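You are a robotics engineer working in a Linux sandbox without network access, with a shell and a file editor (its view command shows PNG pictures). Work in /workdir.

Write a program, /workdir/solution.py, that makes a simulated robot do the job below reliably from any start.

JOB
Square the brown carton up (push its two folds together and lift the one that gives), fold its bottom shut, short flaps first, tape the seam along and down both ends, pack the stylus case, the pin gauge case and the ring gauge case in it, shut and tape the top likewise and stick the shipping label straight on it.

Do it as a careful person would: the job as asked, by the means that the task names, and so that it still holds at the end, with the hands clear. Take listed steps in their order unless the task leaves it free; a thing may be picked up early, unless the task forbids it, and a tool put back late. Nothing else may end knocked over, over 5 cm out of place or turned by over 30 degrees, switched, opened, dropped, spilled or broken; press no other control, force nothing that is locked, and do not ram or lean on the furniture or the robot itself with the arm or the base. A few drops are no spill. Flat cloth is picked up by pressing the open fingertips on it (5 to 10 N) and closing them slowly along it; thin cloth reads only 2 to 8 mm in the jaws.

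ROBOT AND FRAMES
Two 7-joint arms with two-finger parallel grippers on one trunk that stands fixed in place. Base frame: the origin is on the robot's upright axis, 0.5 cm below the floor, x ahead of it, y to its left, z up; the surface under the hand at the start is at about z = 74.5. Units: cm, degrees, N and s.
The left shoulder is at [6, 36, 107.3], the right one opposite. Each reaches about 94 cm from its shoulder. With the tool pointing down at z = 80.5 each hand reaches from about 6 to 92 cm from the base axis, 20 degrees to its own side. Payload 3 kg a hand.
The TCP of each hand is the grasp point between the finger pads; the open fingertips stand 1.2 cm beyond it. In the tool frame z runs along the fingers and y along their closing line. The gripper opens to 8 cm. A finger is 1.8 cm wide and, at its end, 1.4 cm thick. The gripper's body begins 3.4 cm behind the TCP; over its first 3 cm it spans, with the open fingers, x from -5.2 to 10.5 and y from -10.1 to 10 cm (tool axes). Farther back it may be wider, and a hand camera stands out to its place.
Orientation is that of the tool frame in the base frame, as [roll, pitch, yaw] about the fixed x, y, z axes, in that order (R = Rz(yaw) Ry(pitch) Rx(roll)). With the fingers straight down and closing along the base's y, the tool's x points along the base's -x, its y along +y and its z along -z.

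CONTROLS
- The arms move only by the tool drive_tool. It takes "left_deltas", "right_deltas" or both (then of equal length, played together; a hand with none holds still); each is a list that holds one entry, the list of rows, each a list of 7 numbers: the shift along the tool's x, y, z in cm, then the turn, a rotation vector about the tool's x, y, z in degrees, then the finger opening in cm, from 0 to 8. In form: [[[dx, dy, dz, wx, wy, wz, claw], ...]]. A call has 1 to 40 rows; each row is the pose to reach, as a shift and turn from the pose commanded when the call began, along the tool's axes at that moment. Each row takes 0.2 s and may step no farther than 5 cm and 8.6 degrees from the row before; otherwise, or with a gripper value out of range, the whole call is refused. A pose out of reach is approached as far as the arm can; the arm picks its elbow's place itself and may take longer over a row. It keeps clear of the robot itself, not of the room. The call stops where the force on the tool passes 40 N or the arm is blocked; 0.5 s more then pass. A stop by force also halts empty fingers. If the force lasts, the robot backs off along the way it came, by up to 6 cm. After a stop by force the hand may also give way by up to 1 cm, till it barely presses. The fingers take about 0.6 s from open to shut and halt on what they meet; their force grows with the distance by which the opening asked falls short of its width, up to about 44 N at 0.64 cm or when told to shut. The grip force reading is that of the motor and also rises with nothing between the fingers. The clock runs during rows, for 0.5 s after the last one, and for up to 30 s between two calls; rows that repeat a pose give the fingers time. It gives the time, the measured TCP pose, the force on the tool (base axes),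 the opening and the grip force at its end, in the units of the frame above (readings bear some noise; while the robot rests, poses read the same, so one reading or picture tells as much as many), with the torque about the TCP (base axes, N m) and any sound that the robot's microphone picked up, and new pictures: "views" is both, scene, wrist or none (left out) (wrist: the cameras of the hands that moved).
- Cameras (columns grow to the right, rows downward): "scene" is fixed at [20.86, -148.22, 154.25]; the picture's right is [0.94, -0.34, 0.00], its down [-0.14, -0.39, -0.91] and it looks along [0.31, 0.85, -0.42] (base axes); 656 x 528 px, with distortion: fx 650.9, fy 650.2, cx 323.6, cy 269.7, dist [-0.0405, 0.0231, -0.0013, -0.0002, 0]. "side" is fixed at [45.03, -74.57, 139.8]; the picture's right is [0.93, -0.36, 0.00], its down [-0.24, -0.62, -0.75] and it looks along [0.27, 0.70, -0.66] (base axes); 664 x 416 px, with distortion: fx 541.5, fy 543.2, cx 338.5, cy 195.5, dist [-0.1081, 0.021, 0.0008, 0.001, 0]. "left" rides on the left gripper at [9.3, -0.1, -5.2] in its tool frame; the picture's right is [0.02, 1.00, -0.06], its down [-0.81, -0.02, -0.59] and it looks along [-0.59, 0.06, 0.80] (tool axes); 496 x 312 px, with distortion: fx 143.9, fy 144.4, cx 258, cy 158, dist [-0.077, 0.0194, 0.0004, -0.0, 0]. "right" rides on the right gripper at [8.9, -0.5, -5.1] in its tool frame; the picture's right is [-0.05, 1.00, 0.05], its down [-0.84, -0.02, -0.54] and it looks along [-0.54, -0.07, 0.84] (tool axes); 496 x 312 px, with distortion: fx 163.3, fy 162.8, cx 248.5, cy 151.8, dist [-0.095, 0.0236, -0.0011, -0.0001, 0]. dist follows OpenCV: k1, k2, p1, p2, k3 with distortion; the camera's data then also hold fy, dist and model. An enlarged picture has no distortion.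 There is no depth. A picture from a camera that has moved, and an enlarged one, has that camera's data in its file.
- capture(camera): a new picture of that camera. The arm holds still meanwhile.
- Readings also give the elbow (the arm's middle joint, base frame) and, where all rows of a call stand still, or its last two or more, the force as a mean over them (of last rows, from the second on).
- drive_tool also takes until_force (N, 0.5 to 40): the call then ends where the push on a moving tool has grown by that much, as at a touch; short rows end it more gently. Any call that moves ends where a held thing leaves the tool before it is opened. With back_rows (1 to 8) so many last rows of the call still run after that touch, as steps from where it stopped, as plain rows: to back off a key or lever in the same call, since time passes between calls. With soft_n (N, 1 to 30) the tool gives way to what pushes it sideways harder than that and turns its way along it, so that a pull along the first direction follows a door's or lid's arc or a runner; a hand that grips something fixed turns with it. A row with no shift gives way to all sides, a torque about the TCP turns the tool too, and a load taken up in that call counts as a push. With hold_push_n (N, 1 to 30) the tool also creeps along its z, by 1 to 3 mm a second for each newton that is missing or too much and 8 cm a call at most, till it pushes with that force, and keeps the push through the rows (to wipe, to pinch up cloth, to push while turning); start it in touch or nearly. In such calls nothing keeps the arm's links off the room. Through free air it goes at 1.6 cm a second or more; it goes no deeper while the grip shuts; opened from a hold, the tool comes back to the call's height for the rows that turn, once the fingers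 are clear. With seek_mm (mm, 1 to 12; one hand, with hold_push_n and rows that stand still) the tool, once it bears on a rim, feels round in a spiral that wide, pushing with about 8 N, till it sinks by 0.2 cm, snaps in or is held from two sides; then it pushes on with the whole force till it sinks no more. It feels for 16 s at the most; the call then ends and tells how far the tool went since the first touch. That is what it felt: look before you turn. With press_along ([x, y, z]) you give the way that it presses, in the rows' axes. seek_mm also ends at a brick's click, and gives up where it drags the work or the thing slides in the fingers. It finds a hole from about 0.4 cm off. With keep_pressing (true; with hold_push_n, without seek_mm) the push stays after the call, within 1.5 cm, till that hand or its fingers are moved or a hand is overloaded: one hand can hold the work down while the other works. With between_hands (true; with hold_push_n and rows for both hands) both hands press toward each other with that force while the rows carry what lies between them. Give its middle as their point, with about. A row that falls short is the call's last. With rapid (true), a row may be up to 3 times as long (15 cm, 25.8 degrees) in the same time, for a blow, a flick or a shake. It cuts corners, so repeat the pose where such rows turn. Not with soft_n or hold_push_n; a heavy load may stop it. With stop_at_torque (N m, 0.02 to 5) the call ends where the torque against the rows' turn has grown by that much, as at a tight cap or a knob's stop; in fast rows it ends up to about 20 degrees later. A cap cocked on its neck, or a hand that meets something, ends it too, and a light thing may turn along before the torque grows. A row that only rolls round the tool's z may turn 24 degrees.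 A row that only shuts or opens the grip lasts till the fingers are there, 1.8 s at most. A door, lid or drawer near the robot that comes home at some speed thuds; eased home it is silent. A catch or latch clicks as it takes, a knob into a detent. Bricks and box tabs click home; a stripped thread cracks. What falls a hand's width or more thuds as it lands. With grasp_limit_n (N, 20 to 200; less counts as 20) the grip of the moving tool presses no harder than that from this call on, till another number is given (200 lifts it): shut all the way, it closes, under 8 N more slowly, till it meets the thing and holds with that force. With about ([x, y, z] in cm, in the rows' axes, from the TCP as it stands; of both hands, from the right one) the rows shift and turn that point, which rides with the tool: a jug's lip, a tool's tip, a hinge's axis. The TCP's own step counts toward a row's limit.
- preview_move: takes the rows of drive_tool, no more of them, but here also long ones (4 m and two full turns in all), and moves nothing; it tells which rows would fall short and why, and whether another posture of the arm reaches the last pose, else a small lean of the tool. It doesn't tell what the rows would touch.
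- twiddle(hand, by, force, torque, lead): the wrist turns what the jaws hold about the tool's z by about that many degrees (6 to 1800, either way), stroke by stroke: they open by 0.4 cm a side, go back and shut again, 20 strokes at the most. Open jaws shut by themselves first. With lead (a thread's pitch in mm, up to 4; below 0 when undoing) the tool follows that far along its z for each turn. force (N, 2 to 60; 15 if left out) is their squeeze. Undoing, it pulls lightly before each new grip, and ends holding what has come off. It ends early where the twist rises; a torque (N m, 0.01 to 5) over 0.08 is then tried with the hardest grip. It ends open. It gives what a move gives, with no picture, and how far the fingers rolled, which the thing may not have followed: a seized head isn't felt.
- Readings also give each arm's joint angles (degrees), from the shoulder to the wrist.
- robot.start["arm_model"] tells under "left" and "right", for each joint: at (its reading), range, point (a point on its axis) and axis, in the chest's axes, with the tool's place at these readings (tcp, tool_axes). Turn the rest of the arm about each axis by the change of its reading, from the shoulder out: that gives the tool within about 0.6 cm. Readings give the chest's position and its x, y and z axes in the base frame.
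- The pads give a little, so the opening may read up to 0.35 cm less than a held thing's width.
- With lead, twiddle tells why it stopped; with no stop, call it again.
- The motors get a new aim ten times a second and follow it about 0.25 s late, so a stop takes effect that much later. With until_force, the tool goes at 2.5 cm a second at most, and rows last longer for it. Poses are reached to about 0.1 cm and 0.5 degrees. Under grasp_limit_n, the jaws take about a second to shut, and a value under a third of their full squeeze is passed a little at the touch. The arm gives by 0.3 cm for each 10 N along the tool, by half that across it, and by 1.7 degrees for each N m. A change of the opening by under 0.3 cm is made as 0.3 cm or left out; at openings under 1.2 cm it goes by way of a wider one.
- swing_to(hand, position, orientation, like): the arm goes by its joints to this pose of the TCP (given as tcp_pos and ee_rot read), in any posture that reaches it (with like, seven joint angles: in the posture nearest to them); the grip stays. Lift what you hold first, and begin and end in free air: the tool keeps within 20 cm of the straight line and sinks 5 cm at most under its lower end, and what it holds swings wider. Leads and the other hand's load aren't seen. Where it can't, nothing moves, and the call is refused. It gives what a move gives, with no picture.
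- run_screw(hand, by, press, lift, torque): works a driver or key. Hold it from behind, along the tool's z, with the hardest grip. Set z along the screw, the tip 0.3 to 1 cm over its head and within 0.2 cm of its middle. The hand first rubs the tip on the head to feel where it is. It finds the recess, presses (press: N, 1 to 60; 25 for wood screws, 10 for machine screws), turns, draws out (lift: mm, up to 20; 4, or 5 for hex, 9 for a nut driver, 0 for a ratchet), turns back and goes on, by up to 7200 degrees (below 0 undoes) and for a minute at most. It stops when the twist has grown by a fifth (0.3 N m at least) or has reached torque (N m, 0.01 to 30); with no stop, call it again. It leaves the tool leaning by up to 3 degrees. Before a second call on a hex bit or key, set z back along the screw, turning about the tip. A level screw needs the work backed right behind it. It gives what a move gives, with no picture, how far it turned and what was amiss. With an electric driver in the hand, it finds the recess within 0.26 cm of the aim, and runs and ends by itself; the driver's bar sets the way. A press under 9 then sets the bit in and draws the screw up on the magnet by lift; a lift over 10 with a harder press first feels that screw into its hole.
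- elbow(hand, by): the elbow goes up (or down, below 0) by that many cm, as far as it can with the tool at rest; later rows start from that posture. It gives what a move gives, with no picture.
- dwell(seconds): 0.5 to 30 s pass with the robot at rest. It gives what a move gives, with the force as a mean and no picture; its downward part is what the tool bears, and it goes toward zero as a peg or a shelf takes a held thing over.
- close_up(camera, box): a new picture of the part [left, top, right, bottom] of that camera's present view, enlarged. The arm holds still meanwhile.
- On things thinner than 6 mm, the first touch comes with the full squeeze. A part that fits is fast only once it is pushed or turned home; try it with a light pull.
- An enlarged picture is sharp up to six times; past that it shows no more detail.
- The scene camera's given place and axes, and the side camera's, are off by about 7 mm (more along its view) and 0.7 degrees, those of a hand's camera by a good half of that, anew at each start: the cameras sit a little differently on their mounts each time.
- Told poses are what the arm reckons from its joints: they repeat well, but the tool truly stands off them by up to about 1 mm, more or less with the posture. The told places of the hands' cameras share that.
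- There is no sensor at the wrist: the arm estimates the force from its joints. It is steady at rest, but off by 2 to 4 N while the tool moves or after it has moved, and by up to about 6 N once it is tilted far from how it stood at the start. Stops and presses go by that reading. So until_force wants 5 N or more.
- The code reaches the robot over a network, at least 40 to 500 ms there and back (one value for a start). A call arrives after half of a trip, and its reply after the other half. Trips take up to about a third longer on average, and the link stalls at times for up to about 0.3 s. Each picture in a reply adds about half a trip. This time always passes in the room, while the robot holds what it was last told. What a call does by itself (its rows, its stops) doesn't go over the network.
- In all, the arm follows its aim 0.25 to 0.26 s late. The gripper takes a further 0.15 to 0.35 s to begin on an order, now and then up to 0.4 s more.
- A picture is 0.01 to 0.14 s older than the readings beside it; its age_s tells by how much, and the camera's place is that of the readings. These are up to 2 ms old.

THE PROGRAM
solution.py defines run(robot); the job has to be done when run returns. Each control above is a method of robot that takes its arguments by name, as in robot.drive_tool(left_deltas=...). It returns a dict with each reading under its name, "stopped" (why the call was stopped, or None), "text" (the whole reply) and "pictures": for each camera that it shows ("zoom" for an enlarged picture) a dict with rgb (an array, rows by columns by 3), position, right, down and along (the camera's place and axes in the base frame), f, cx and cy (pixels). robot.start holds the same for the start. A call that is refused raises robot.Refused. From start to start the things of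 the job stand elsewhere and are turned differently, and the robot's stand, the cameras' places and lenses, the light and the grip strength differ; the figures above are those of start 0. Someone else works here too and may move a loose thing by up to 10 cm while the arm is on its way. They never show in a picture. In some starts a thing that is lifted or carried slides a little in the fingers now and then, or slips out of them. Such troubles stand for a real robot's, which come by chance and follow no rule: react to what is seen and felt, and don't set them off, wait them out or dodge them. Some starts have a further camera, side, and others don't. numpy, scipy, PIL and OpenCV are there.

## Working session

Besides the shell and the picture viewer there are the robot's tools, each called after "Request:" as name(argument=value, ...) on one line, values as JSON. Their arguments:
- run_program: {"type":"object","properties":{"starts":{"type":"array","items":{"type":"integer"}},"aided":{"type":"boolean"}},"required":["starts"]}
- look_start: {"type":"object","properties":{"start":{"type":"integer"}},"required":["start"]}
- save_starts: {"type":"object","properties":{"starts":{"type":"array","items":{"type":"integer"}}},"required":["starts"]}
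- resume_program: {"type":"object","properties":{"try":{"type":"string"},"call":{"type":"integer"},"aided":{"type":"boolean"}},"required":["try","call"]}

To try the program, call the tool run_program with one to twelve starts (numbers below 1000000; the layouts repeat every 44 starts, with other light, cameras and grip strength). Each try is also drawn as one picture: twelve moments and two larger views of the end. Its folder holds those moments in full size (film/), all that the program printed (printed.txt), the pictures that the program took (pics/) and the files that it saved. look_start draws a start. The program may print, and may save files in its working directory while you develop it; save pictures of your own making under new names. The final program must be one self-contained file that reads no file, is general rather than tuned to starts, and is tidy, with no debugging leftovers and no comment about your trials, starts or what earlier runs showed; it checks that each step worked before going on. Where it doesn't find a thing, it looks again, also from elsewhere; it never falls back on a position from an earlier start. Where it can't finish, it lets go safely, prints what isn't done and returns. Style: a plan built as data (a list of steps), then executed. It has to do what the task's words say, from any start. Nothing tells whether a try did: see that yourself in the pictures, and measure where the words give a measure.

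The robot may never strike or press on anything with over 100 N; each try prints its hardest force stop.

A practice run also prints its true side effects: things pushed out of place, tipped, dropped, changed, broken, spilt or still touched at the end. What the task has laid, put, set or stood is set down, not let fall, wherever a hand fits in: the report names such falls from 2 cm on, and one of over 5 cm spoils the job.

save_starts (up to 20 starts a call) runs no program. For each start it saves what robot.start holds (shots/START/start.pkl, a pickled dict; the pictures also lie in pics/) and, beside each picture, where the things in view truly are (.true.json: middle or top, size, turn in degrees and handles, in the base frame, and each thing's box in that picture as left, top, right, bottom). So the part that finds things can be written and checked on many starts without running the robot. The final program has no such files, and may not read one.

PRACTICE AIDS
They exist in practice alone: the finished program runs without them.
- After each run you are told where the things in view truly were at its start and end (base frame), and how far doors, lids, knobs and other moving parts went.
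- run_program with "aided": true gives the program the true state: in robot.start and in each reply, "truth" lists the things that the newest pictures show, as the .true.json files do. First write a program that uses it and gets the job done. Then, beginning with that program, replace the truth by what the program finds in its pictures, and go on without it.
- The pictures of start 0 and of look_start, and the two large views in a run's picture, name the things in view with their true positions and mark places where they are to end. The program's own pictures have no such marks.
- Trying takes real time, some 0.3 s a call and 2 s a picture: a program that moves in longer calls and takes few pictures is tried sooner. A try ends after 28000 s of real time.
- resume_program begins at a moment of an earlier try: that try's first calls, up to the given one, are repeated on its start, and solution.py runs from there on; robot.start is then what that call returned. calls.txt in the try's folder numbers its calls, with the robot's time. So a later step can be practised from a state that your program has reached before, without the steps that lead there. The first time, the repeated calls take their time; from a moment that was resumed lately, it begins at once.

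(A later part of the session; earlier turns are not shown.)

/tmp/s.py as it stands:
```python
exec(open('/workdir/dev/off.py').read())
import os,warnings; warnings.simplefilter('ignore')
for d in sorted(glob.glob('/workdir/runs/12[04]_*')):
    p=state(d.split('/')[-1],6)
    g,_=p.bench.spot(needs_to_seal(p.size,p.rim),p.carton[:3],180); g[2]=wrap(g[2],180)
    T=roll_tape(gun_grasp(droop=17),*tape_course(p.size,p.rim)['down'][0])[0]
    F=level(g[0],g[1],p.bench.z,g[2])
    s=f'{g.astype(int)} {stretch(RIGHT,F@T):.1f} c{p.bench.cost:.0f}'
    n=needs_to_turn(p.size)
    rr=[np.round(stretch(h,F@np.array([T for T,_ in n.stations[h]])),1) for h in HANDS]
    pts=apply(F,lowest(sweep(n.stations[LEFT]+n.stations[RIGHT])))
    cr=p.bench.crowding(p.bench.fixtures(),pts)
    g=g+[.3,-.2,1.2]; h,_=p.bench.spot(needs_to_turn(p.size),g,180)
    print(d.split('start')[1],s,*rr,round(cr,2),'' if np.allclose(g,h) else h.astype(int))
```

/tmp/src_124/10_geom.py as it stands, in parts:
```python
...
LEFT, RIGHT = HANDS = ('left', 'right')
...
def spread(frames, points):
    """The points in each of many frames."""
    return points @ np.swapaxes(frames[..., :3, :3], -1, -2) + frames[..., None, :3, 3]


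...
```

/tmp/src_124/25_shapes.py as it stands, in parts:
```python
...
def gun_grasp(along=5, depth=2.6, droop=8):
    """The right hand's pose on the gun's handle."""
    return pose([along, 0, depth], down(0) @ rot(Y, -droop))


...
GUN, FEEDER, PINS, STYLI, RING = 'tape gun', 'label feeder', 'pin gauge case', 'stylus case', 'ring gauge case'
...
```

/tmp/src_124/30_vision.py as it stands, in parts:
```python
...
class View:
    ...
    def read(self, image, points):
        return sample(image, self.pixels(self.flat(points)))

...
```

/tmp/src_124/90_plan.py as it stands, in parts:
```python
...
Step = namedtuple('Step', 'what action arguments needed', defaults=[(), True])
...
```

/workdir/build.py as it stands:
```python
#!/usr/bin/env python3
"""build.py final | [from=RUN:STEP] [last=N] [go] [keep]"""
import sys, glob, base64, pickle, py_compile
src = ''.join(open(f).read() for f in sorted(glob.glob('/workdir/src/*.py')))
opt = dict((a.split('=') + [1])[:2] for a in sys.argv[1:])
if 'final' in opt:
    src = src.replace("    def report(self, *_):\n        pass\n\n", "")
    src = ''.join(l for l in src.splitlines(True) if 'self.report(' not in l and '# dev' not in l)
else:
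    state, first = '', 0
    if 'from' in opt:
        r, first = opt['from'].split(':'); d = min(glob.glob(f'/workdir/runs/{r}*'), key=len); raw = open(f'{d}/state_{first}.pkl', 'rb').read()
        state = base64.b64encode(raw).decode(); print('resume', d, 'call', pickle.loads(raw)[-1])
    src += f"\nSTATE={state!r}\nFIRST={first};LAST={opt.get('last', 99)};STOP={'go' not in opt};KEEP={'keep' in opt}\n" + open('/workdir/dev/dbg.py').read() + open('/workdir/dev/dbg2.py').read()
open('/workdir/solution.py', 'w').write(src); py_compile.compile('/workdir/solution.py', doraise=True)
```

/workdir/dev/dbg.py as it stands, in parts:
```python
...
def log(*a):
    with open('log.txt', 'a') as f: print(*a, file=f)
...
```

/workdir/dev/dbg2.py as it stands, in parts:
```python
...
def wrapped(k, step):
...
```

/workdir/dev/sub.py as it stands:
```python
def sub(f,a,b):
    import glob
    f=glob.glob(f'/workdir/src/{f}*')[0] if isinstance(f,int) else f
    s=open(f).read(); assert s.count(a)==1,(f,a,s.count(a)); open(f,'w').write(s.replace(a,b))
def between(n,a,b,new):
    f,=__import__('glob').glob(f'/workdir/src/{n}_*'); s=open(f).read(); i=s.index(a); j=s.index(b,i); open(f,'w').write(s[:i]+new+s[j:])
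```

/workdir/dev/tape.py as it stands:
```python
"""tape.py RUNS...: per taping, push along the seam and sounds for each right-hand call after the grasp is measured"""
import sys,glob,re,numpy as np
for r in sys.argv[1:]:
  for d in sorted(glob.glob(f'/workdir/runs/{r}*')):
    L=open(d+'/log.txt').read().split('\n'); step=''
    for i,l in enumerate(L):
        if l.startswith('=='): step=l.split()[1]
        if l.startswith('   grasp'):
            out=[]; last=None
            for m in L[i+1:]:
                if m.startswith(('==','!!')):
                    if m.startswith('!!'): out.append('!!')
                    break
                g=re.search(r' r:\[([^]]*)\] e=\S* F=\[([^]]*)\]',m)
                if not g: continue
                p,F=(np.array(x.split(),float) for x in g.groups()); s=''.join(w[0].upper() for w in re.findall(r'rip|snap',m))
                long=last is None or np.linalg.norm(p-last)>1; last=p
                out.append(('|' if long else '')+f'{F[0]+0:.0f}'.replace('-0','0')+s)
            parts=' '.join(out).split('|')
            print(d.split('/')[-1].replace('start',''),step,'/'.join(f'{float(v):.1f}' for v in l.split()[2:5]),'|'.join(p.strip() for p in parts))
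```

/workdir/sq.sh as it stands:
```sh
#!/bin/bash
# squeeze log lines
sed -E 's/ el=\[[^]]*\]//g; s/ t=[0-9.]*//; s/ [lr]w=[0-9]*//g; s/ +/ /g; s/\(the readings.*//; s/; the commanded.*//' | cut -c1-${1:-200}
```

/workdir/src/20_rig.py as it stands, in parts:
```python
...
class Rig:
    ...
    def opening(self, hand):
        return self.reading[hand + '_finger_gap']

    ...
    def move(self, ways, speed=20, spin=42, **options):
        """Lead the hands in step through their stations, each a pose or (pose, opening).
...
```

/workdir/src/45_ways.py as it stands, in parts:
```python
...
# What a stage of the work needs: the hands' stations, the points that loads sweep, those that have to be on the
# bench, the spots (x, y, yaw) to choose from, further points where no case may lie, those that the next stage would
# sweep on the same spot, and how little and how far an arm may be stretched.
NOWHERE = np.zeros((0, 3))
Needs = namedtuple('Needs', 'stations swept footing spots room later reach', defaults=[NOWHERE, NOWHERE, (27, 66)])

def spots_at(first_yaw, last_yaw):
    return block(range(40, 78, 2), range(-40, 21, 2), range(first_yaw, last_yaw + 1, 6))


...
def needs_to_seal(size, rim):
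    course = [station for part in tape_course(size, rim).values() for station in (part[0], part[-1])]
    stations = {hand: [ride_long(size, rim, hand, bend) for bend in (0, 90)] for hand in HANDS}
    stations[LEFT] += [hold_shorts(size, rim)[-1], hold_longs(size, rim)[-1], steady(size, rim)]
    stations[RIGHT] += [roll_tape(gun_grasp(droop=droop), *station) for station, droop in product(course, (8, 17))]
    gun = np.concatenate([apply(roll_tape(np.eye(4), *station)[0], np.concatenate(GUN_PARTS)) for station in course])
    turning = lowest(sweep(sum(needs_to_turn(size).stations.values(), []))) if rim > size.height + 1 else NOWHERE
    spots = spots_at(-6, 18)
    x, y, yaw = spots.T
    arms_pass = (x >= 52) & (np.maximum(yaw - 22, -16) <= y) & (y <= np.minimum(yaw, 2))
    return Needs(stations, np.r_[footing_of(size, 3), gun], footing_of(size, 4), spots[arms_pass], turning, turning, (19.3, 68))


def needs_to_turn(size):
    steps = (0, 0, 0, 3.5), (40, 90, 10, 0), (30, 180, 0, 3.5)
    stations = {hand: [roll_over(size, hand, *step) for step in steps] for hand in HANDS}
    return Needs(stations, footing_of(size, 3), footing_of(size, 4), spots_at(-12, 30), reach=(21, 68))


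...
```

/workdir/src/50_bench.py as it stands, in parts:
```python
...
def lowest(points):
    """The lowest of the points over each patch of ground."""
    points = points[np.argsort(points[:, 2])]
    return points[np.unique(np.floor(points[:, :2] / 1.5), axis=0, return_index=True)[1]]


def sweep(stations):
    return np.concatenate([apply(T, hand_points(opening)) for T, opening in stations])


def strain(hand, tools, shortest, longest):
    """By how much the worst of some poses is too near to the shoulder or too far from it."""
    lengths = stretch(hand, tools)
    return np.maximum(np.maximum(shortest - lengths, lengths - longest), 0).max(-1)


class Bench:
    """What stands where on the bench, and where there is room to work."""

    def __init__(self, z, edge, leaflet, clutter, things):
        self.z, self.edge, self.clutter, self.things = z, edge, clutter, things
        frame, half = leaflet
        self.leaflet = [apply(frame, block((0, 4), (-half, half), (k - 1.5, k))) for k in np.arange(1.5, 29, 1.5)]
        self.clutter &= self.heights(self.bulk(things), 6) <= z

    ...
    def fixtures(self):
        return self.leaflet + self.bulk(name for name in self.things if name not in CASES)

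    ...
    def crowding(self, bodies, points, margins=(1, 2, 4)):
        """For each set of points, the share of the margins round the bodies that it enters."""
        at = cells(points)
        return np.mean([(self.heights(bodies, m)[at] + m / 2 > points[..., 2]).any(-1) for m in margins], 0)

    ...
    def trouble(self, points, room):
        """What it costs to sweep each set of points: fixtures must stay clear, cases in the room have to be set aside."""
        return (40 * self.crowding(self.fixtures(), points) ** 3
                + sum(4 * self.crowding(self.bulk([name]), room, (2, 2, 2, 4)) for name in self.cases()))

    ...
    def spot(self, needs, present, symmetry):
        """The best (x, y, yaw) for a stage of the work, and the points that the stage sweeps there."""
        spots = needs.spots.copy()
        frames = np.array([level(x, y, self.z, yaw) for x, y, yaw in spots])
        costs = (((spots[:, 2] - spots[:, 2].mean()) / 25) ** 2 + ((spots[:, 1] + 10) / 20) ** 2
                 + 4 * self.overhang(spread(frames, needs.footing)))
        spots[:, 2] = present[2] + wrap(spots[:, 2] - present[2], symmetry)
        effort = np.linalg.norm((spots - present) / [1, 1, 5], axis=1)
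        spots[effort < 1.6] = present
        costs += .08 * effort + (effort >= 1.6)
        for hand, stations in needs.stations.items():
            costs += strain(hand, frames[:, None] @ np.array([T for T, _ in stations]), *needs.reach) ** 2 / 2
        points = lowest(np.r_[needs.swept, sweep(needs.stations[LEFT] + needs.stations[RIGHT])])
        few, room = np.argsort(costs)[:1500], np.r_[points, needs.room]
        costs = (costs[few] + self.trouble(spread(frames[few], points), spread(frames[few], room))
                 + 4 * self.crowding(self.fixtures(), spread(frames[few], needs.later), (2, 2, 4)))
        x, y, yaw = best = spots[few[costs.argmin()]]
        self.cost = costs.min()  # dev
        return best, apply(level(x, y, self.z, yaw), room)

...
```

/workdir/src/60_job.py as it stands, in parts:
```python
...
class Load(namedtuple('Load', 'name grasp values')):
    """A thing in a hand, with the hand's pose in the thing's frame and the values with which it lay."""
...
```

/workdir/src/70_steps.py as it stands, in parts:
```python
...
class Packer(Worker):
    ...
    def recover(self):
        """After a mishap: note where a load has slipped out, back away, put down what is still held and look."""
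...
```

```bash
cd /workdir && cat > /tmp/e.py <<'E'
exec(open('dev/sub.py').read())
sub(45,"""further points where no case may lie, those that the next stage would
# sweep on the same spot, and how little and how far an arm may be stretched.
NOWHERE = np.zeros((0, 3))
Needs = namedtuple('Needs', 'stations swept footing spots room later reach', defaults=[NOWHERE, NOWHERE, (27, 66)])""",
"""further points where no case may lie, how little and how far an
# arm may be stretched, and the needs of the stages that had best follow on the same spot.
Needs = namedtuple('Needs', 'stations swept footing spots room reach later', defaults=[np.zeros((0, 3)), (27, 66), ()])""")
sub(45,"""    turning = lowest(sweep(sum(needs_to_turn(size).stations.values(), []))) if rim > size.height + 1 else NOWHERE
""","")
sub(45,"""spots[arms_pass], turning, turning, (19.3, 68))""","""spots[arms_pass], reach=(19.3, 68),
                 later=[needs_to_turn(size)] if rim > size.height + 1 else [])""")
sub(45,"spots_at(-12, 30), reach=(21, 68))","spots_at(-12, 30), reach=(21, 67.5))")
sub(50,"""class Bench:""",'''def overreach(needs, frames):
    """What it costs the arms to reach the stations of a stage in each of some frames."""
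    return sum(strain(hand, frames[:, None] @ np.array([T for T, _ in stations]), *needs.reach) ** 2 / 2
               for hand, stations in needs.stations.items())


def swept_by(needs):
    return lowest(np.r_[needs.swept, sweep(needs.stations[LEFT] + needs.stations[RIGHT])])


class Bench:''')
between(50,"        costs += .08 * effort + (effort >= 1.6)","        x, y, yaw = best =","""        costs += .08 * effort + (effort >= 1.6) + overreach(needs, frames)
        few, points = np.argsort(costs)[:1500], swept_by(needs)
        frames, room = frames[few], np.r_[points, needs.room]
        costs = costs[few] + self.trouble(spread(frames, points), spread(frames, room))
        for later in needs.later:
            costs += np.minimum(overreach(later, frames) + 40 * self.crowding(self.fixtures(), spread(frames, swept_by(later))) ** 3, 3)
""")
E
python3 /tmp/e.py; sed -n '/def spot/,/def route/p' src/50_bench.py; ./build.py go; python3 /tmp/s.py
```

```text
    def spot(self, needs, present, symmetry):
        """The best (x, y, yaw) for a stage of the work, and the points that the stage sweeps there."""
        spots = needs.spots.copy()
        frames = np.array([level(x, y, self.z, yaw) for x, y, yaw in spots])
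        costs = (((spots[:, 2] - spots[:, 2].mean()) / 25) ** 2 + ((spots[:, 1] + 10) / 20) ** 2
                 + 4 * self.overhang(spread(frames, needs.footing)))
        spots[:, 2] = present[2] + wrap(spots[:, 2] - present[2], symmetry)
        effort = np.linalg.norm((spots - present) / [1, 1, 5], axis=1)
        spots[effort < 1.6] = present
        costs += .08 * effort + (effort >= 1.6) + overreach(needs, frames)
        few, points = np.argsort(costs)[:1500], swept_by(needs)
        frames, room = frames[few], np.r_[points, needs.room]
        costs = costs[few] + self.trouble(spread(frames, points), spread(frames, room))
        for later in needs.later:
            costs += np.minimum(overreach(later, frames) + 40 * self.crowding(self.fixtures(), spread(frames, swept_by(later))) ** 3, 3)
        x, y, yaw = best = spots[few[costs.argmin()]]
        self.cost = costs.min()  # dev
        return best, apply(level(x, y, self.z, yaw), room)

    def route(self, start, goal, footing):
13 [ 60 -10  12] 18.2 c3 [67.2 49.8 54.9] [30.8 52.5 42.8] 0.0 
14 [ 60 -10  12] 18.3 c3 [66.8 49.  53.6] [30.4 53.  44.1] 0.0 
15 [60 -4 12] 19.3 c3 [67.1 51.6 60.1] [32.  49.5 38.3] 0.0 
16 [58  0  6] 19.5 c3 [67.5 50.8 58.2] [30.  45.3 36. ] 0.0 
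17 [58  0  6] 19.6 c3 [67.6 51.  58.5] [30.2 45.4 36.2] 0.0 
18 [60 -4  0] 19.4 c6 [73.3 57.  64.7] [29.4 43.1 33.7] 1.0 [ 50 -10  17]
19 [56  2 18] 19.3 c4 [58.3 41.1 47.2] [31.4 51.  41.4] 0.33 
20 [62 -6  0] 19.6 c5 [75.4 58.4 65.4] [30.2 45.9 36.5] 1.0 [58 -8 17]
22 [60 -8 -6] 19.8 c6 [76.8 61.9 70.1] [30.1 40.8 32.5] 0.67 [ 52 -12  11]
24 [ 64 -10   0] 19.6 c5 [78.1 61.1 67.8] [31.5 49.  39.5] 0.67 [ 58 -16  11]
105 [58  0  6] 19.6 c3 [67.6 51.  58.5] [30.2 45.4 36.2] 0.0 
106 [62 -6  0] 19.4 c6 [75.7 59.3 67. ] [30.1 45.  35.1] 1.0 [ 50 -10  17]
107 [ 60 -10  12] 18.1 c5 [67.2 49.9 55.5] [30.2 52.  42.2] 0.33 
108 [62 -6  0] 19.6 c5 [75.4 58.4 65.4] [30.2 45.9 36.5] 1.0 [58 -8 17]
124 [60 -6 12] 18.9 c3 [66.9 51.  58.3] [31.7 49.9 38.7] 0.0 
46 [58  0  6] 19.3 c3 [67.7 51.4 59.4] [29.9 44.5 34.7] 0.0 
51 [56  2 18] 18.9 c5 [58.7 41.6 48.2] [31.2 51.  41.2] 0.33 
65 [54  2  6] 19.0 c4 [63.6 47.8 56. ] [28.8 41.1 32.3] 0.0 
81 [56  2  6] 19.8 c3 [65.6 49.4 57.2] [30.  43.3 34.2] 0.0 
82 [58  0  6] 20.1 c3 [67.3 51.1 58.5] [31.1 45.7 36.7] 0.0 
83 [56  2  6] 19.9 c4 [66.2 50.8 60. ] [30.2 42.7 33.8] 0.0 
88 [ 66 -14  -6] 19.2 c6 [85.2 70.2 79.5] [30.9 45.3 34.9] 1.0 [ 56 -16  11]
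```

```bash
cd /workdir && ./build.py go && python3 dev/dry.py 122_start38 2>&1 | tail -3; ./build.py from=124_start88:6 last=11 go
```

```text
dry run done
resume /workdir/runs/124_start88 call 186/workdir/./build.py:13: DeprecationWarning: Pickle, copy, and deepcopy support will be removed from itertools in Python 3.14.
  state = base64.b64encode(raw).decode(); print('resume', d, 'call', pickle.loads(raw)[-1])
```

Request:
resume_program(try="124_start88", call=186)

```text
start 88: the program ran to its end; ended at 655 s after 123 calls; force stops 0; side effects: none; picture: runs/125_start88/film.png
truly, at the start (base frame, cm): brown carton middle [69.4, -16.6, 74.6], turned -71.0 degrees; stylus case middle [83.3, -0.6, 75.8], turned 105.0 degrees; brown carton inside top [65.4, -18.0, 81.5], turned -71.0 degrees; pin gauge case middle [67.5, -1.1, 76.1], turned 20.0 degrees; ring gauge case middle [55.2, 7.1, 76.2], turned 108.0 degrees; shipping label middle [76.4, 17.5, 82.0], turned -68.0 degrees; yellow lead plug middle [59.7, 33.8, 75.2], turned 175.0 degrees; label feeder middle [78.8, 18.5, 78.2], turned -68.0 degrees; brown carton front bottom flap middle [61.6, -19.3, 74.6], turned to 0.0 degrees (shut 90.0, open 0.0); brown carton left bottom flap middle [60.8, -15.8, 75.3], turned to 0.0 degrees (shut 90.0, open 0.0); brown carton back bottom flap middle [66.0, -32.0, 75.5], turned to 0.0 degrees (shut 90.0, open 0.0); brown carton right bottom flap middle [67.6, -35.2, 74.9], turned to -0.0 degrees (shut 90.0, open 0.0); black lead plug middle [64.8, 47.8, 75.2], turned -168.0 degrees; brown carton left wall middle [68.2, -13.2, 75.3], turned to 2.0 degrees (shut 90.0, open 0.0); green lead plug middle [53.8, 50.4, 75.2], turned -168.0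 degrees; brown carton back wall middle [73.8, -29.2, 75.5], turned to 178.0 degrees (shut 90.0, open 0.0)
truly, at the end (base frame, cm): brown carton middle [49.7, -15.6, 79.5], turned 143.0 degrees; stylus case middle [55.6, -64.4, 75.8], turned 16.0 degrees; brown carton inside top [53.8, -10.0, 75.2], turned 143.0 degrees; pin gauge case middle [35.8, 49.9, 76.1], turned -10.0 degrees; ring gauge case middle [47.9, 40.1, 76.2], turned 78.0 degrees; shipping label middle [76.4, 17.5, 82.0], turned -68.0 degrees; brown carton right top flap middle [42.6, -1.8, 84.4], turned to -81.6 degrees (shut 90.0, open 0.0); brown carton front top flap middle [47.7, -18.3, 84.8], turned to -82.2 degrees (shut 90.0, open 0.0); brown carton back top flap middle [59.9, -1.7, 84.9], turned to -80.7 degrees (shut 90.0, open 0.0); brown carton right wall middle [45.4, -3.8, 79.5], turned to 89.8 degrees (shut 90.0, open 0.0); brown carton left top flap middle [65.0, -18.3, 84.4], turned to -81.6 degrees (shut 90.0, open 0.0)
truly, parts that move: brown carton front bottom flap turns from 90 (shut) to 0 (open) degrees: 0 at the start, 0 to 90.3 on the way, 90.1 at the end; brown carton left bottom flap turns from 90 (shut) to 0 (open) degrees: 0 at the start, 0 to 109.4 on the way, 89.8 at the end; brown carton back bottom flap turns from 90 (shut) to 0 (open) degrees: 0 at the start, -1.4 to 90.4 on the way, 90.1 at the end; brown carton right bottom flap turns from 90 (shut) to 0 (open) degrees: -0 at the start, -4.3 to 106.3 on the way, 89.8 at the end; brown carton left wall turns from 90 (shut) to 0 (open) degrees: 2 at the start, 2 to 135 on the way, 89.8 at the end; brown carton back wall turns from 90 (shut) to 0 (open) degrees: 178 at the start, 45 to 178 on the way, 90.2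 at the end; brown carton front top flap turns from 90 (shut) to 0 (open) degrees: 0 at the start, -139.5 to 6.1 on the way, -82.2 at the end; brown carton right wall turns from 90 (shut) to 0 (open) degrees: 2 at the start, 2 to 135 on the way, 89.8 at the end
```

```bash
cd /workdir && cat runs/125_start88/printed.txt; grep -v '^#' runs/125_start88/log.txt | ./sq.sh 200 | head -40; python3 dev/tape.py 125; awk '/^== 9/{f=1} /^== 10/{f=0} f' runs/125_start88/log.txt | ./sq.sh 170 | head -30
```

```text
== 6 fold the long bottom flaps (call 186)
 spot 5.60 66.00 -14.00 174.00 
 carton 0.79 65.80 -13.86 174.06 74.44 87.35 62.00 0.00 
 spot 3.26 65.80 -13.86 174.06 
 carton 0.86 66.06 -13.88 -5.73 74.44 89.64 85.00 48.60 
== 7 tape the bottom (call 217)
 tape gun 0.83 75.55 -58.50 22.43 74.44 1.00 0.00 
 tape gun 0.85 75.57 -58.49 22.81 74.44 1.01 0.00 
 tape gun found 1.68 75.57 -58.49 22.81 74.44 1.01 0.00 
 grasp 0.68 4.72 2.58 17.51 
== 8 put the tape gun back (call 264)
 carton 0.72 65.93 -13.84 -6.36 74.44 90.00 90.00 88.29 
== 9 turn the carton over (call 272)
 spot 1.97 56.00 -16.00 12.00 
 carton 0.67 55.93 -15.90 12.82 74.44 90.00 90.00 88.29 
 spot 0.12 55.93 -15.90 12.82 
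 carton 0.72 55.98 -15.62 124.26 74.44 90.00 0.00 0.00 
== 10 spread the top flaps (call 289)
 spot 1.83 54.00 -10.00 144.00 
 carton 0.81 54.02 -10.06 143.95 74.44 90.00 0.00 0.00 
 spot 0.27 54.02 -10.06 143.95 
 carton 0.83 53.82 -10.06 143.56 74.44 90.00 -84.28 -84.11 
== end (call 309)
125_88 7 4.7/2.6/17.5 |2 2 6 7 7R|5R|1 1 1 1R 0|2RRRR|1|0 0 -2 -5R|-3RR|-3S|2
== 9 turn the carton over (call 272)
 spot 1.97 56.00 -16.00 12.00 
#273 r:[ 65.9 -13.8 93.8] e=0.12 F=[-1 0 1] g=8.0 l:[ 48 23.9 114.5] e=0.18 F=[-0 -0 -1] g=0.0 
#274 r:[ 65.9 -13.7 92.4] e=0.48 F=[-3 -2 10] g=8.0 
#275 r:[ 56.1 -15.8 92.3] e=0.52 F=[-2 2 12] g=8.0 
#276 r:[ 56 -15.9 95.8] e=0.12 F=[-0 -1 1] g=8.0 
#277 l:[ 38 11.9 114.5] e=0.12 F=[-0 -1 0] g=0.0 r:[ 37.9 -43.9 114.4] e=0.15 F=[-2 -1 1] g=0.0 
 carton 0.67 55.93 -15.90 12.82 74.44 90.00 90.00 88.29 
 spot 0.12 55.93 -15.90 12.82 
#280 l:[66.7 -3.6 83.7] e=0.10 F=[-1 1 0] g=3.0 r:[ 45.2 -28.1 83.8] e=0.07 F=[-2 -1 1] g=3.0 
#281 l:[64.9 -6.5 83.7] e=0.44 F=[4 7 0] g=3.1 r:[ 47 -25.1 83.7] e=0.28 F=[-7 -6 2] g=3.0 
#282 l:[56.3 -3.1 93 ] e=0.44 F=[-1 7 -2] g=3.1 r:[ 56.2 -28.6 93.2] e=0.23 F=[ 2 -9 -2] g=3.0 
#283 l:[55.9 -3.2 91 ] e=0.27 F=[-2 5 0] g=3.1 r:[ 56 -28.6 91 ] e=0.25 F=[ 1 -5 0] g=3.0 
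#284 l:[55.9 -3.1 85.3] e=0.31 F=[-4 5 1] g=3.1 r:[ 56 -28.6 85.3] e=0.19 F=[ 2 -6 0] g=3.0 
#285 l:[55.8 -3.1 83.3] e=0.29 F=[-3 6 1] g=3.1 r:[ 56 -28.6 83.3] e=0.18 F=[ 2 -6 0] g=3.0 
#286 l:[56.6 0.4 83.3] e=0.13 F=[-1 0 -0] g=6.0 r:[ 55.2 -32.1 83.4] e=0.03 F=[ 1 -1 -0] g=6.0 
#287 l:[ 38 12 114.4] e=0.10 F=[-1 1 -1] g=0.0 r:[ 38 -43.8 114.4] e=0.08 F=[-2 -0 2] g=0.0 
 carton 0.72 55.98 -15.62 124.26 74.44 90.00 0.00 0.00 
```

View /workdir/runs/125_start88/film.png

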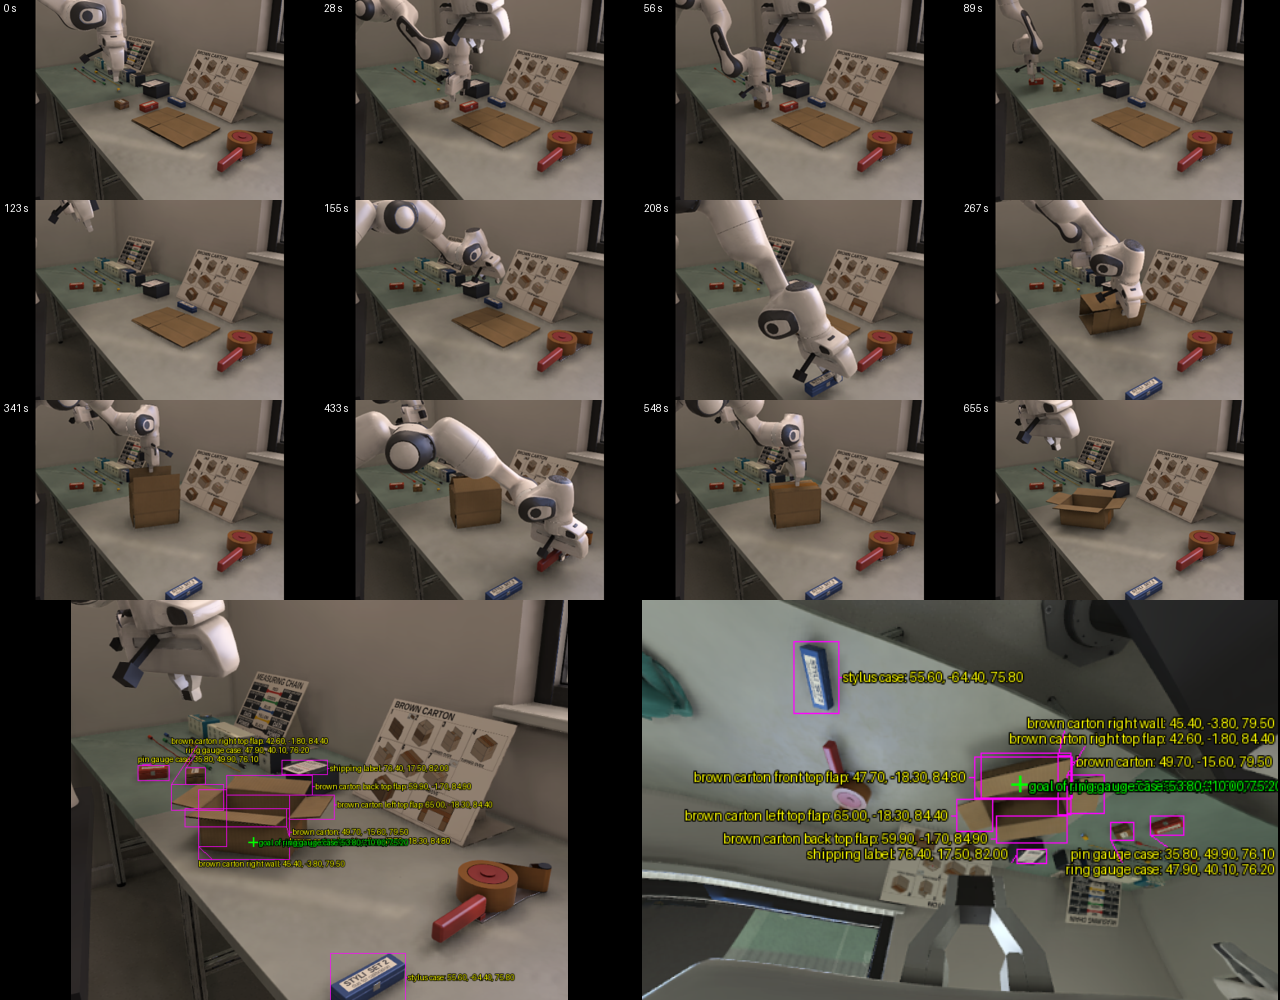

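```bash
cd /workdir && ls runs/124_start106/*.pkl | grep state; grep -n '^==\|^!!' runs/124_start106/log.txt | head -20; cat dev/dbg2.py
```

```text
runs/124_start106/state_0.pkl
runs/124_start106/state_1.pkl
runs/124_start106/state_2.pkl
runs/124_start106/state_3.pkl
runs/124_start106/state_4.pkl
runs/124_start106/state_5.pkl
runs/124_start106/state_6.pkl
runs/124_start106/state_7.pkl
runs/124_start106/state_8.pkl
1:== 0 measure the flat carton (call 0)
15:== 1 survey the bench (call 22)
43:== 2 clear room for the work (call 48)
110:== 3 square the carton up (call 105)
145:== 4 stand it bottom up (call 140)
155:== 5 fold the short bottom flaps (call 150)
164:== 6 fold the long bottom flaps (call 159)
194:== 7 tape the bottom (call 190)
205:!! Failed('stopped in row 22 (right hand): the held thing left the tool; the commanded pose is now the measured one') ['tape_seam:1886', 'raise_gun:1865', 'travel:1300', 'move:229']
223:== 7 tape the bottom (call 223)
376:!! Failed('the tape gun could not be picked up') ['tape_seam:1886', 'raise_gun:1863', 'take:1480']
381:== 7 tape the bottom (call 384)
526:!! Failed('the tape gun could not be picked up') ['tape_seam:1886', 'raise_gun:1863', 'take:1480']
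531:== 7 tape the bottom (call 537)
671:!! Failed('the tape gun could not be picked up') ['tape_seam:1886', 'raise_gun:1863', 'take:1480']
677:== 7 tape the bottom (call 684)
830:!! Failed('the tape gun could not be picked up') ['tape_seam:1886', 'raise_gun:1863', 'take:1480']
835:== 7 tape the bottom (call 843)
983:!! Failed('the tape gun could not be picked up') ['tape_seam:1886', 'raise_gun:1863', 'take:1480']
988:== end (call 1001)
from PIL import Image
def report(self, what, score, values, shape, views):
    w = what.replace(' found', ''); t = DBG['truth'].get(w) or DBG['truth'].get('red ' + w) or (what == 'carton' and self.state == 'standing' and DBG['fresh'].get('brown carton inside'))
    log(f'   {what} {score:.2f}', ' '.join(f'{v:.2f}' for v in values), *(['| true', t.get('centre', t.get('top')), t['yaw']] if t else []), angles() if what == 'carton' else '')
    if views: pickle.dump((what, self.state, self.size and tuple(self.size), self.rim, self.carton, values, [(v.picture, v.tool, v.clear > .5, {k: x for k, x in v.eye.items() if k != 'last'}) for v in views], dict(DBG['truth'])), open(f'rep_{views[-1].n:03d}_{what.split()[0]}.pkl', 'wb'))
    for v in views:
        im = v.picture['rgb'].copy(); bodies = shape(values); c = np.concatenate(bodies)
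        a, b, s, n = outline(bodies, v)
        for p in v.pixels(v.flat(c[a] + s * (c[b] - c[a]))):
            if abs(p).max() < 5000: cv2.circle(im, tuple(int(round(x)) for x in p), 1, (0, 255, 0), -1)
        Image.fromarray(im).save(f"fit_{v.n:03d}_{what.split()[0]}.jpg")
Worker.report = report
def dump(packer, k):
    rig = packer.rig; state = dict(packer.__dict__); del state['rig'], state['flap_bends']
    eyes = {h: {a: b for a, b in e.items() if a != 'last'} for h, e in rig.eyes.items()}
    if state['bench']: state['bench'] = state['bench'].__dict__
    state['held'] = {h: tuple(l) for h, l in state['held'].items()}
    if state['size']: state['size'] = tuple(state['size'])
    pickle.dump((state, rig.aim, rig.claw, eyes, DBG['n']), open(f'state_{k}.pkl', 'wb'))
_init = Packer.__init__
def init(self, robot):
    _init(self, robot)
    if STATE:
        state, self.rig.aim, self.rig.claw, self.rig.eyes, DBG['n'] = pickle.loads(base64.b64decode(STATE))
        self.__dict__.update(state)
        for h in HANDS:
            if apart(self.rig.aim[h], self.rig.tool(h))[0] > 1.2: self.rig.aim[h], self.rig.claw[h] = self.rig.tool(h), round(self.rig.opening(h), 1)
        if 'homes' in state:
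            six = lambda v: np.r_[v, 0][:6]
            self.gun_home = six(self.homes[GUN]) if GUN in self.homes else None; self.held = {h: (*l, six(self.homes[l[0]])) for h, l in self.held.items()}; del self.homes
            if self.bench: self.bench['things'] = {n: six(v) for n, v in self.bench['things'].items()}
        self.held = {h: Load(*l) for h, l in self.held.items()}
        if self.size: self.size = Size(*self.size)
        if self.bench: b = Bench.__new__(Bench); b.__dict__ = self.bench; self.bench = b
Packer.__init__ = init
def peek(rig, p, r, cam='scene'):
    pic = DBG.get(cam) or DBG.setdefault(cam, rig.call('capture', camera=cam)['pictures'][cam])
    d = np.asarray(p) - pic['position']; z = d @ pic['along']; c = np.array([d @ pic['right'], d @ pic['down']]) / z * pic['f'] + [pic['cx'], pic['cy']]
    size = np.array(pic['rgb'].shape[1::-1]); half = size * min(pic['f'] * r / z / size[1], .5); c = np.clip(c, half, size - half)
    rig.call('close_up', camera=cam, box=[int(x) for x in np.r_[c - half, c + half]])
def wrapped(k, step):
    def action(packer, *a):
        if DBG.get('step') != k: dump(packer, k)
        DBG['step'] = k
        log(f"== {k} {step.what} (call {DBG['n']})")
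        try: return step.action(packer, *a)
        except Exception as e:
            log('!!', repr(e)[:300] if isinstance(e, Failed) else traceback.format_exc()[-900:], [f'{f.name}:{f.lineno}' for f in traceback.extract_tb(e.__traceback__)][1:5])
            if packer.carton is not None: peek(packer.rig, packer.carton[[0, 1, 3]] + 10 * Z, 28)
            if STOP: raise KeyboardInterrupt
            raise
    return step._replace(action=action)
PLAN = [wrapped(k, s) for k, s in enumerate(PLAN)][FIRST:LAST]
_run = run
def run(robot):
    packers = []
    def keep(self, robot): init(self, robot); packers.append(self)
    Packer.__init__ = keep
    try:
        _run(robot); dump(packers[0], DBG.get('step', 98) + 1); log(f"== end (call {DBG['n']})")
    except KeyboardInterrupt: pass
    except Exception: log('!! crash', traceback.format_exc()[-600:])
    if KEEP: pickle.dump(DBG, open('data.pkl', 'wb'))
```

```bash
cd /workdir && sed -n 194,226p runs/124_start106/log.txt | ./sq.sh 170; cat xp.sh; cat dev/x_gun.py
```

```text
== 7 tape the bottom (call 190)
#191 r:[ 74 -57.2 92.5] e=0.22 F=[-1 1 1] g=8.0 
 tape gun 0.83 69.73 -57.85 9.26 74.75 1.00 0.00 
 tape gun 0.89 69.73 -57.87 9.41 74.75 1.00 0.00 
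 tape gun found 1.72 69.73 -57.87 9.41 74.75 1.00 0.00 
#194 r:[ 74.2 -57.1 81.4] e=0.15 F=[-2 -1 0] g=6.0 
#195 r:[ 74.7 -57.1 77.5] e=0.13 F=[-0 -0 1] g=6.0 
#196 r:[ 74.7 -57.1 77.5] e=0.16 F=[-0 0 1] g=2.2 
#197 r:[ 74.7 -57.1 77.5] e=0.15 F=[0 0 1] g=2.2 
#198 r:[ 74.5 -57.1 83.4] e=0.16 F=[ 0 0 -4] g=2.2 
#199 r:[ 75.5 -22.8 103.2] e=0.12 F=[-1 -4 0] g=1.1 stopped in row 22 (right hand): the held thing left the tool
!! Failed('stopped in row 22 (right hand): the held thing left the tool
#203 l:[ 38.4 11.6 114.8] e=0.10 F=[-2 2 -1] g=3.0 r:[ 75.5 -22.8 103.2] e=0.02 F=[-0 -4 0] g=3.0 
#204 l:[ 37.8 12.1 119.7] e=0.15 F=[-1 2 -2] g=3.0 r:[ 75.8 -25.3 106.8] e=0.04 F=[-2 -1 -0] g=3.0 
#205 l:[ 38.8 11.6 114.8] e=0.12 F=[-2 2 -0] g=0.0 r:[ 38.7 -44.5 114.7] e=0.05 F=[-1 -1 -1] g=0.0 
 carton 0.83 56.75 -16.47 5.73 74.75 89.26 85.00 49.56 
#208 l:[ 38.1 20.1 119 ] e=0.11 F=[ 0 -0 0] g=0.0 r:[ 38 -28 119] e=0.02 F=[ 0 -1 -1] g=0.0 
#211 l:[ 38.1 20 119 ] e=0.12 F=[-1 2 -1] g=0.0 r:[ 38 -28.1 119 ] e=0.06 F=[1 0 0] g=0.0 
 tape gun 0.33 82.90 -7.47 269.18 74.75 1.00 0.00 
 tape gun 0.53 83.43 -7.38 274.51 74.75 1.00 0.00 
 tape gun 0.18 84.49 -14.34 105.17 74.75 0.99 0.00 
 tape gun 0.43 84.62 -14.45 101.81 74.75 0.99 0.00 
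 tape gun 0.16 82.99 -8.66 90.82 74.75 0.97 0.00 
 tape gun 0.46 83.53 -8.20 94.30 74.75 0.99 0.00 
 tape gun 0.13 85.97 -25.01 90.69 74.75 0.99 1.00 
 tape gun 0.29 86.17 -24.86 91.58 74.75 0.99 1.00 
 tape gun 0.11 72.76 3.00 312.73 74.75 1.03 2.00 
 tape gun 0.18 72.89 2.78 314.02 74.75 1.04 2.00 
 tape gun found 0.86 83.43 -7.38 274.51 74.75 1.00 0.00 
== 7 tape the bottom (call 223)
#224 r:[ 68.7 -19.6 103.8] e=0.06 F=[ 0 1 -0] g=8.0 l:[ 38.8 12.4 114.7] e=0.11 F=[-1 2 -1] g=0.0 
 tape gun 0.29 83.78 -7.92 273.82 74.75 1.01 1.00 
 tape gun 0.63 84.05 -7.94 272.15 74.75 1.00 1.00 
#!/bin/bash
# xp.sh [build args] <<E : dev build with an appended experiment that may redefine run / PLAN
/workdir/build.py "$@"; cat >> /workdir/solution.py; python3 -m py_compile /workdir/solution.py
def dropper(kind):
    done = []
    def fn(p):
        rig = p.rig
        p.take(GUN)
        if not done:
            done.append(1)
            if kind >= 1: rig.shift(RIGHT, 6 * (Z - X), 10)
            if kind >= 2:
                way = p.way_to(RIGHT, placed(level(60, -9, p.bench.z, 10), show_gun(p.size, gun_grasp())))
                rig.move({RIGHT: way[:kind]}, 14, 30)
            try: rig.move({RIGHT: [(shifted(rig.aim[RIGHT], 3 * (Z - X)), 4)] * 2 + [(shifted(rig.aim[RIGHT], 3 * (Z - X)), 0)] * 3}, 6)
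            except Failed: pass
            raise Failed('dropped on purpose')
        p.set_down(RIGHT, p.gun_home)
    return fn
PLAN = PLAN[:2] + [wrapped(30 + k, Step(f'drop {kind}', dropper(kind))) for k, kind in enumerate((1, 1, 2, 3))]
```

```bash
cd /workdir && ./xp.sh from=124_start106:7 last=10 go <<'E' 2>/dev/null
def prime(p):
    v = p.bench.things.pop(GUN); p.gun_home = v; p.held[RIGHT] = Load(GUN, gun_grasp(), v)
    log('gap', p.rig.opening(RIGHT))
    if p.rig.opening(RIGHT) > 1.5:
        with suppress(Failed): p.rig.move({RIGHT: [(p.rig.aim[RIGHT], 4)] * 3 + [(p.rig.aim[RIGHT], 0)] * 4}, 6)
    p.recover()
PLAN = [wrapped(30, Step('prime', prime))] + PLAN
E
```

```text
resume /workdir/runs/124_start106 call 190
```

Request:
resume_program(try="124_start106", call=199)

```text
start 106: the program ran to its end; ended at 1362 s after 408 calls; force stops 0; side effects: none; picture: runs/126_start106/film.png
truly, at the start (base frame, cm): stylus case middle [51.7, -2.2, 76.1], turned -75.0 degrees; brown carton inside top [63.8, -14.6, 82.5], turned -148.0 degrees; pin gauge case middle [68.0, 7.0, 76.3], turned -37.0 degrees; ring gauge case middle [77.4, 5.8, 76.4], turned -1.0 degrees; shipping label middle [72.4, 17.9, 82.3], turned -79.0 degrees; brown carton back bottom flap middle [48.9, -18.8, 75.8], turned to 0.0 degrees (shut 90.0, open 0.0); brown carton right bottom flap middle [47.0, -20.5, 75.2], turned to -0.0 degrees (shut 90.0, open 0.0); brown carton back wall middle [53.8, -26.4, 75.8], turned to 178.0 degrees (shut 90.0, open 0.0); brown carton right wall middle [51.6, -27.8, 75.2], turned to 2.0 degrees (shut 90.0, open 0.0); brown carton back top flap middle [58.6, -34.1, 75.8], turned to 0.0 degrees (shut 90.0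, open 0.0); brown carton right top flap middle [56.3, -35.1, 75.2], turned to -0.0 degrees (shut 90.0, open 0.0); brown carton front bottom flap middle [61.4, -10.9, 74.9], turned to 0.0 degrees (shut 90.0, open 0.0); brown carton left bottom flap middle [63.8, -9.9, 75.6], turned to 0.0 degrees (shut 90.0, open 0.0); label feeder middle [74.9, 18.4, 78.5], turned -79.0 degrees; yellow lead plug middle [65.3, 37.3, 75.4], turned -175.0 degrees; brown carton left wall middle [68.4, -17.2, 75.6], turned to 2.0 degrees (shut 90.0, open 0.0)
truly, at the end (base frame, cm): brown carton middle [52.2, -9.1, 87.5], turned -180.0 degrees; stylus case middle [52.4, 40.2, 76.1], turned 14.0 degrees; brown carton inside top [52.3, -16.6, 92.2], turned -180.0 degrees; pin gauge case middle [42.1, 52.1, 76.3], turned -8.0 degrees; ring gauge case middle [34.1, 38.1, 76.4], turned 85.0 degrees; shipping label middle [72.4, 17.9, 82.3], turned -79.0 degrees; brown carton right bottom flap middle [45.9, -16.7, 92.4], turned to 90.0 degrees (shut 90.0, open 0.0); brown carton back bottom flap middle [52.3, -20.4, 92.8], turned to 90.2 degrees (shut 90.0, open 0.0); brown carton front bottom flap middle [52.3, -12.8, 92.8], turned to 90.3 degrees (shut 90.0, open 0.0); brown carton right wall middle [42.2, -16.7, 87.5], turned to 89.8 degrees (shut 90.0, open 0.0); brown carton back wall middle [52.3, -24.2, 87.5], turned to 90.2 degrees (shut 90.0, open 0.0); brown carton left bottom flap middle [58.6, -16.6, 92.4], turned to 90.0 degrees (shut 90.0, open 0.0); brown carton left wall middle [62.4, -16.6, 87.5], turned to 89.8 degrees (shut 90.0, open 0.0); brown carton right top flap middle [42.2, -16.7, 78.8], turned to 0.0 degrees (shut 90.0, open 0.0); brown carton back top flap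 middle [52.3, -24.1, 78.4], turned to 1.3 degrees (shut 90.0, open 0.0)
truly, parts that move: brown carton back bottom flap turns from 90 (shut) to 0 (open) degrees: 0 at the start, -1.8 to 90.3 on the way, 90.2 at the end; brown carton right bottom flap turns from 90 (shut) to 0 (open) degrees: -0 at the start, -4.2 to 107.8 on the way, 90 at the end; brown carton back wall turns from 90 (shut) to 0 (open) degrees: 178 at the start, 45 to 178 on the way, 90.2 at the end; brown carton right wall turns from 90 (shut) to 0 (open) degrees: 2 at the start, 2 to 135 on the way, 89.8 at the end; brown carton back top flap turns from 90 (shut) to 0 (open) degrees: 0 at the start, -0.4 to 2 on the way, 1.3 at the end; brown carton right top flap turns from 90 (shut) to 0 (open) degrees: -0 at the start, -0 to -0 on the way, 0 at the end; brown carton front bottom flap turns from 90 (shut) to 0 (open) degrees: 0 at the start, -0.2 to 90.3 on the way, 90.3 at the end; brown carton left bottom flap turns from 90 (shut) to 0 (open) degrees: 0 at the start, 0 to 107.8 on the way, 90 at the end
Could not tape the bottom: stopped in row 20 (right hand): the held thing left the tool; the commanded pose is now the measured one.
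Could not tape the bottom: a pose is out of reach.
Could not tape the bottom: a pose is out of reach.
Could not tape the bottom: a pose is out of reach.
Could not tape the bottom: a pose is out of reach.
Could not tape the bottom: stopped in row 22 (right hand): the held thing left the tool; the commanded pose is now the measured one.
Not done: tape the bottom; put the tape gun back; turn the carton over.
```

```bash
cd /workdir && grep -v '^   tape gun [-0-9]' runs/126_start106/log.txt | grep -v 'g=3.0.*g=3.0' | grep -v 'l:\[ *3[78]\.*[0-9]* *20\.*[0-9]* *11[89]' | sed -E 's/ l:\[[^]]*\] e=[0-9.]* F=\[[^]]*\] g=0.0//; s/e=0\.[0-9]* //g; s/F=\[ *-?[0-5]\.? +-?[0-5]\.? +-?[0-5]\.?\] //g' | ./sq.sh 150 > /tmp/l.txt; wc -l /tmp/l.txt; grep -n '^==\|^!!' /tmp/l.txt; head -75 /tmp/l.txt
```

```text
254 /tmp/l.txt
1:== 30 prime (call 190)
6:== 7 tape the bottom (call 212)
52:!! Failed('stopped in row 20 (right hand): the held thing left the tool
56:== 7 tape the bottom (call 369)
94:!! OutOfReach('a pose is out of reach') ['tape_seam:1946', 'roll:1920', 'move:229', 'follow:237']
104:== 7 tape the bottom (call 421)
140:!! OutOfReach('a pose is out of reach') ['tape_seam:1946', 'roll:1920', 'move:229', 'follow:237']
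150:== 7 tape the bottom (call 471)
186:!! OutOfReach('a pose is out of reach') ['tape_seam:1946', 'roll:1920', 'move:229', 'follow:237']
196:== 7 tape the bottom (call 521)
231:!! OutOfReach('a pose is out of reach') ['tape_seam:1946', 'roll:1920', 'move:229', 'follow:237']
241:== 7 tape the bottom (call 570)
250:!! Failed('stopped in row 22 (right hand): the held thing left the tool
254:== end (call 598)
== 30 prime (call 190)
gap 1.12
#194 r:[ 38.7 -44.5 114.7] g=0.0 
 carton 0.80 56.77 -16.50 5.67 74.75 89.14 85.00 49.63 
 tape gun found 0.64 83.41 -8.15 93.81 74.75 1.00 0.00 
== 7 tape the bottom (call 212)
#213 r:[ 70.2 -4 102.1] g=8.0 
 tape gun found 0.64 83.88 -6.72 273.79 74.75 0.98 0.00 
 tape gun found 0.77 83.54 -8.22 94.22 74.75 0.99 0.00 
#234 r:[ 70.2 -4.1 102 ] g=8.0 
 tape gun found 0.64 83.88 -6.63 273.13 74.75 0.98 0.00 
 tape gun found 0.76 83.51 -8.25 94.20 74.75 1.00 0.00 
#255 r:[ 70.2 -4.1 102 ] g=8.0 
 tape gun found 0.65 83.91 -6.64 273.78 74.75 0.98 0.00 
 tape gun found 0.70 83.55 -8.20 94.72 74.75 1.00 0.00 
#276 r:[ 70.1 -4 102 ] g=8.0 
 tape gun found 0.60 83.87 -6.65 273.02 74.75 0.98 0.00 
 tape gun found 0.73 83.48 -8.17 94.43 74.75 1.00 0.00 
#297 r:[ 70.1 -4 102.1] g=7.9 
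 tape gun found 0.90 83.95 -8.01 271.40 74.75 0.98 1.00 
 tape gun found 0.76 83.50 -8.21 93.91 74.75 1.00 0.00 
#318 r:[ 72.6 -22.7 102.4] g=8.0 
 tape gun found 0.98 84.04 -8.44 270.71 74.75 0.97 1.00 
#322 r:[ 82.4 -20.4 86 ] g=0.0 q=[-138 -58 137 84 80 43 -77] 
#323 r:[ 82.4 -20.4 115.9] g=0.0 q=[-132 -41 120 73 60 66 -56] 
#324 swing right [ -8. 24. 21. 83. 9. 48. -36.]
#325 r:[ 82.3 -20.3 85.9] g=0.0 
#326 r:[ 82.2 -20.3 84 ] g=0.0 
#327 r:[ 82.3 -20.4 82.2] e=1.20 g=0.0 TOUCH
#328 r:[ 82.4 -20.4 82.2] F=[-1 -2 8] g=0.0 
#329 r:[ 75.5 -41.1 82.1] F=[0 3 7] g=0.0 
#330 r:[ 75.5 -41.1 82.1] F=[-1 2 6] g=0.0 
#331 r:[ 75.4 -41.2 85.8] g=0.0 
#332 r:[ 68.7 -38.1 104 ] g=8.0 
 tape gun found 1.57 77.80 -28.35 269.99 74.75 0.97 1.00 
#335 r:[ 76.1 -40.1 85.7] g=0.0 
#336 r:[ 76.1 -40.1 83.7] g=0.0 
#337 r:[ 76.1 -40.1 81.8] e=1.07 g=0.0 TOUCH
#338 r:[ 76.1 -40.2 81.8] g=0.0 
#339 r:[ 71.1 -61.4 81.8] F=[1 6 5] g=0.0 
#340 r:[ 71.1 -61.4 81.8] F=[1 6 5] g=0.0 
#341 r:[ 71 -61.5 85.4] g=0.0 
#342 r:[ 66.6 -57.2 104.4] g=8.0 
 tape gun found 1.51 72.62 -49.38 271.34 74.75 0.98 1.00 
#345 r:[ 72.5 -45 81.6] g=6.0 
#346 r:[ 72.5 -45.1 77.6] g=6.0 
#347 r:[ 72.5 -45.1 77.6] g=2.2 
#348 r:[ 72.5 -45.1 77.6] g=2.2 
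#349 r:[ 71.9 -58.1 107.6] F=[-1 -1 -7] g=2.2 
#350 r:[ 71.9 -58.1 107.6] F=[-1 -1 -6] g=2.2 
#351 r:[ 84.9 -59.8 106.4] g=0.0 stopped in row 20 (right hand): the held thing left the tool
!! Failed('stopped in row 20 (right hand): the held thing left the tool
#357 r:[ 38.8 -44.4 114.8] g=0.0 
 carton 0.85 56.74 -16.35 5.29 74.75 89.12 85.00 51.27 
 tape gun found 1.20 71.15 -45.22 275.62 74.75 1.02 0.00 
== 7 tape the bottom (call 369)
#370 r:[ 71.7 -49.6 92.2] g=8.0 q=[-134 -62 106 97 57 66 44] 
#371 r:[ 71.7 -49.5 115.2] g=8.0 q=[-136 -50 94 79 44 88 49] 
#372 swing right [ 23. 24. -41. 81. 8. 78. 67.]
#373 r:[ 71.7 -49.7 92.3] g=8.0 
 tape gun found 1.65 71.70 -45.50 275.25 74.75 1.00 0.00 
#376 r:[ 72.3 -49.9 81.3] g=6.0 
#377 r:[ 72.4 -50.5 77.4] g=6.0 
#378 r:[ 72.3 -50.5 77.4] g=2.2 
#379 r:[ 72.3 -50.5 77.4] g=2.2 
#380 r:[ 72.3 -50.2 83.3] F=[-0 -0 -7] g=2.2 
#381 r:[ 75.4 -23.1 103.2] g=2.2 
#382 r:[ 74.6 -14.4 105 ] g=2.2 
#383 l:[ 62.4 -2.5 108.7] g=8.0 
 grasp 0.77 4.96 2.54 9.28 
#386 l:[ 48.4 -16.8 100.8] g=8.0 
#387 l:[ 48.5 -17.1 94.6] F=[-0 0 7] g=4.5 
#388 l:[ 48.5 -17.1 94.3] F=[-3 2 8] g=4.4 
#390 l:[ 48.5 -17.1 94.2] F=[-2 1 10] g=4.4 
#391 l:[ 48.5 -17.2 94.2] F=[-3 2 14] g=4.4 
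```

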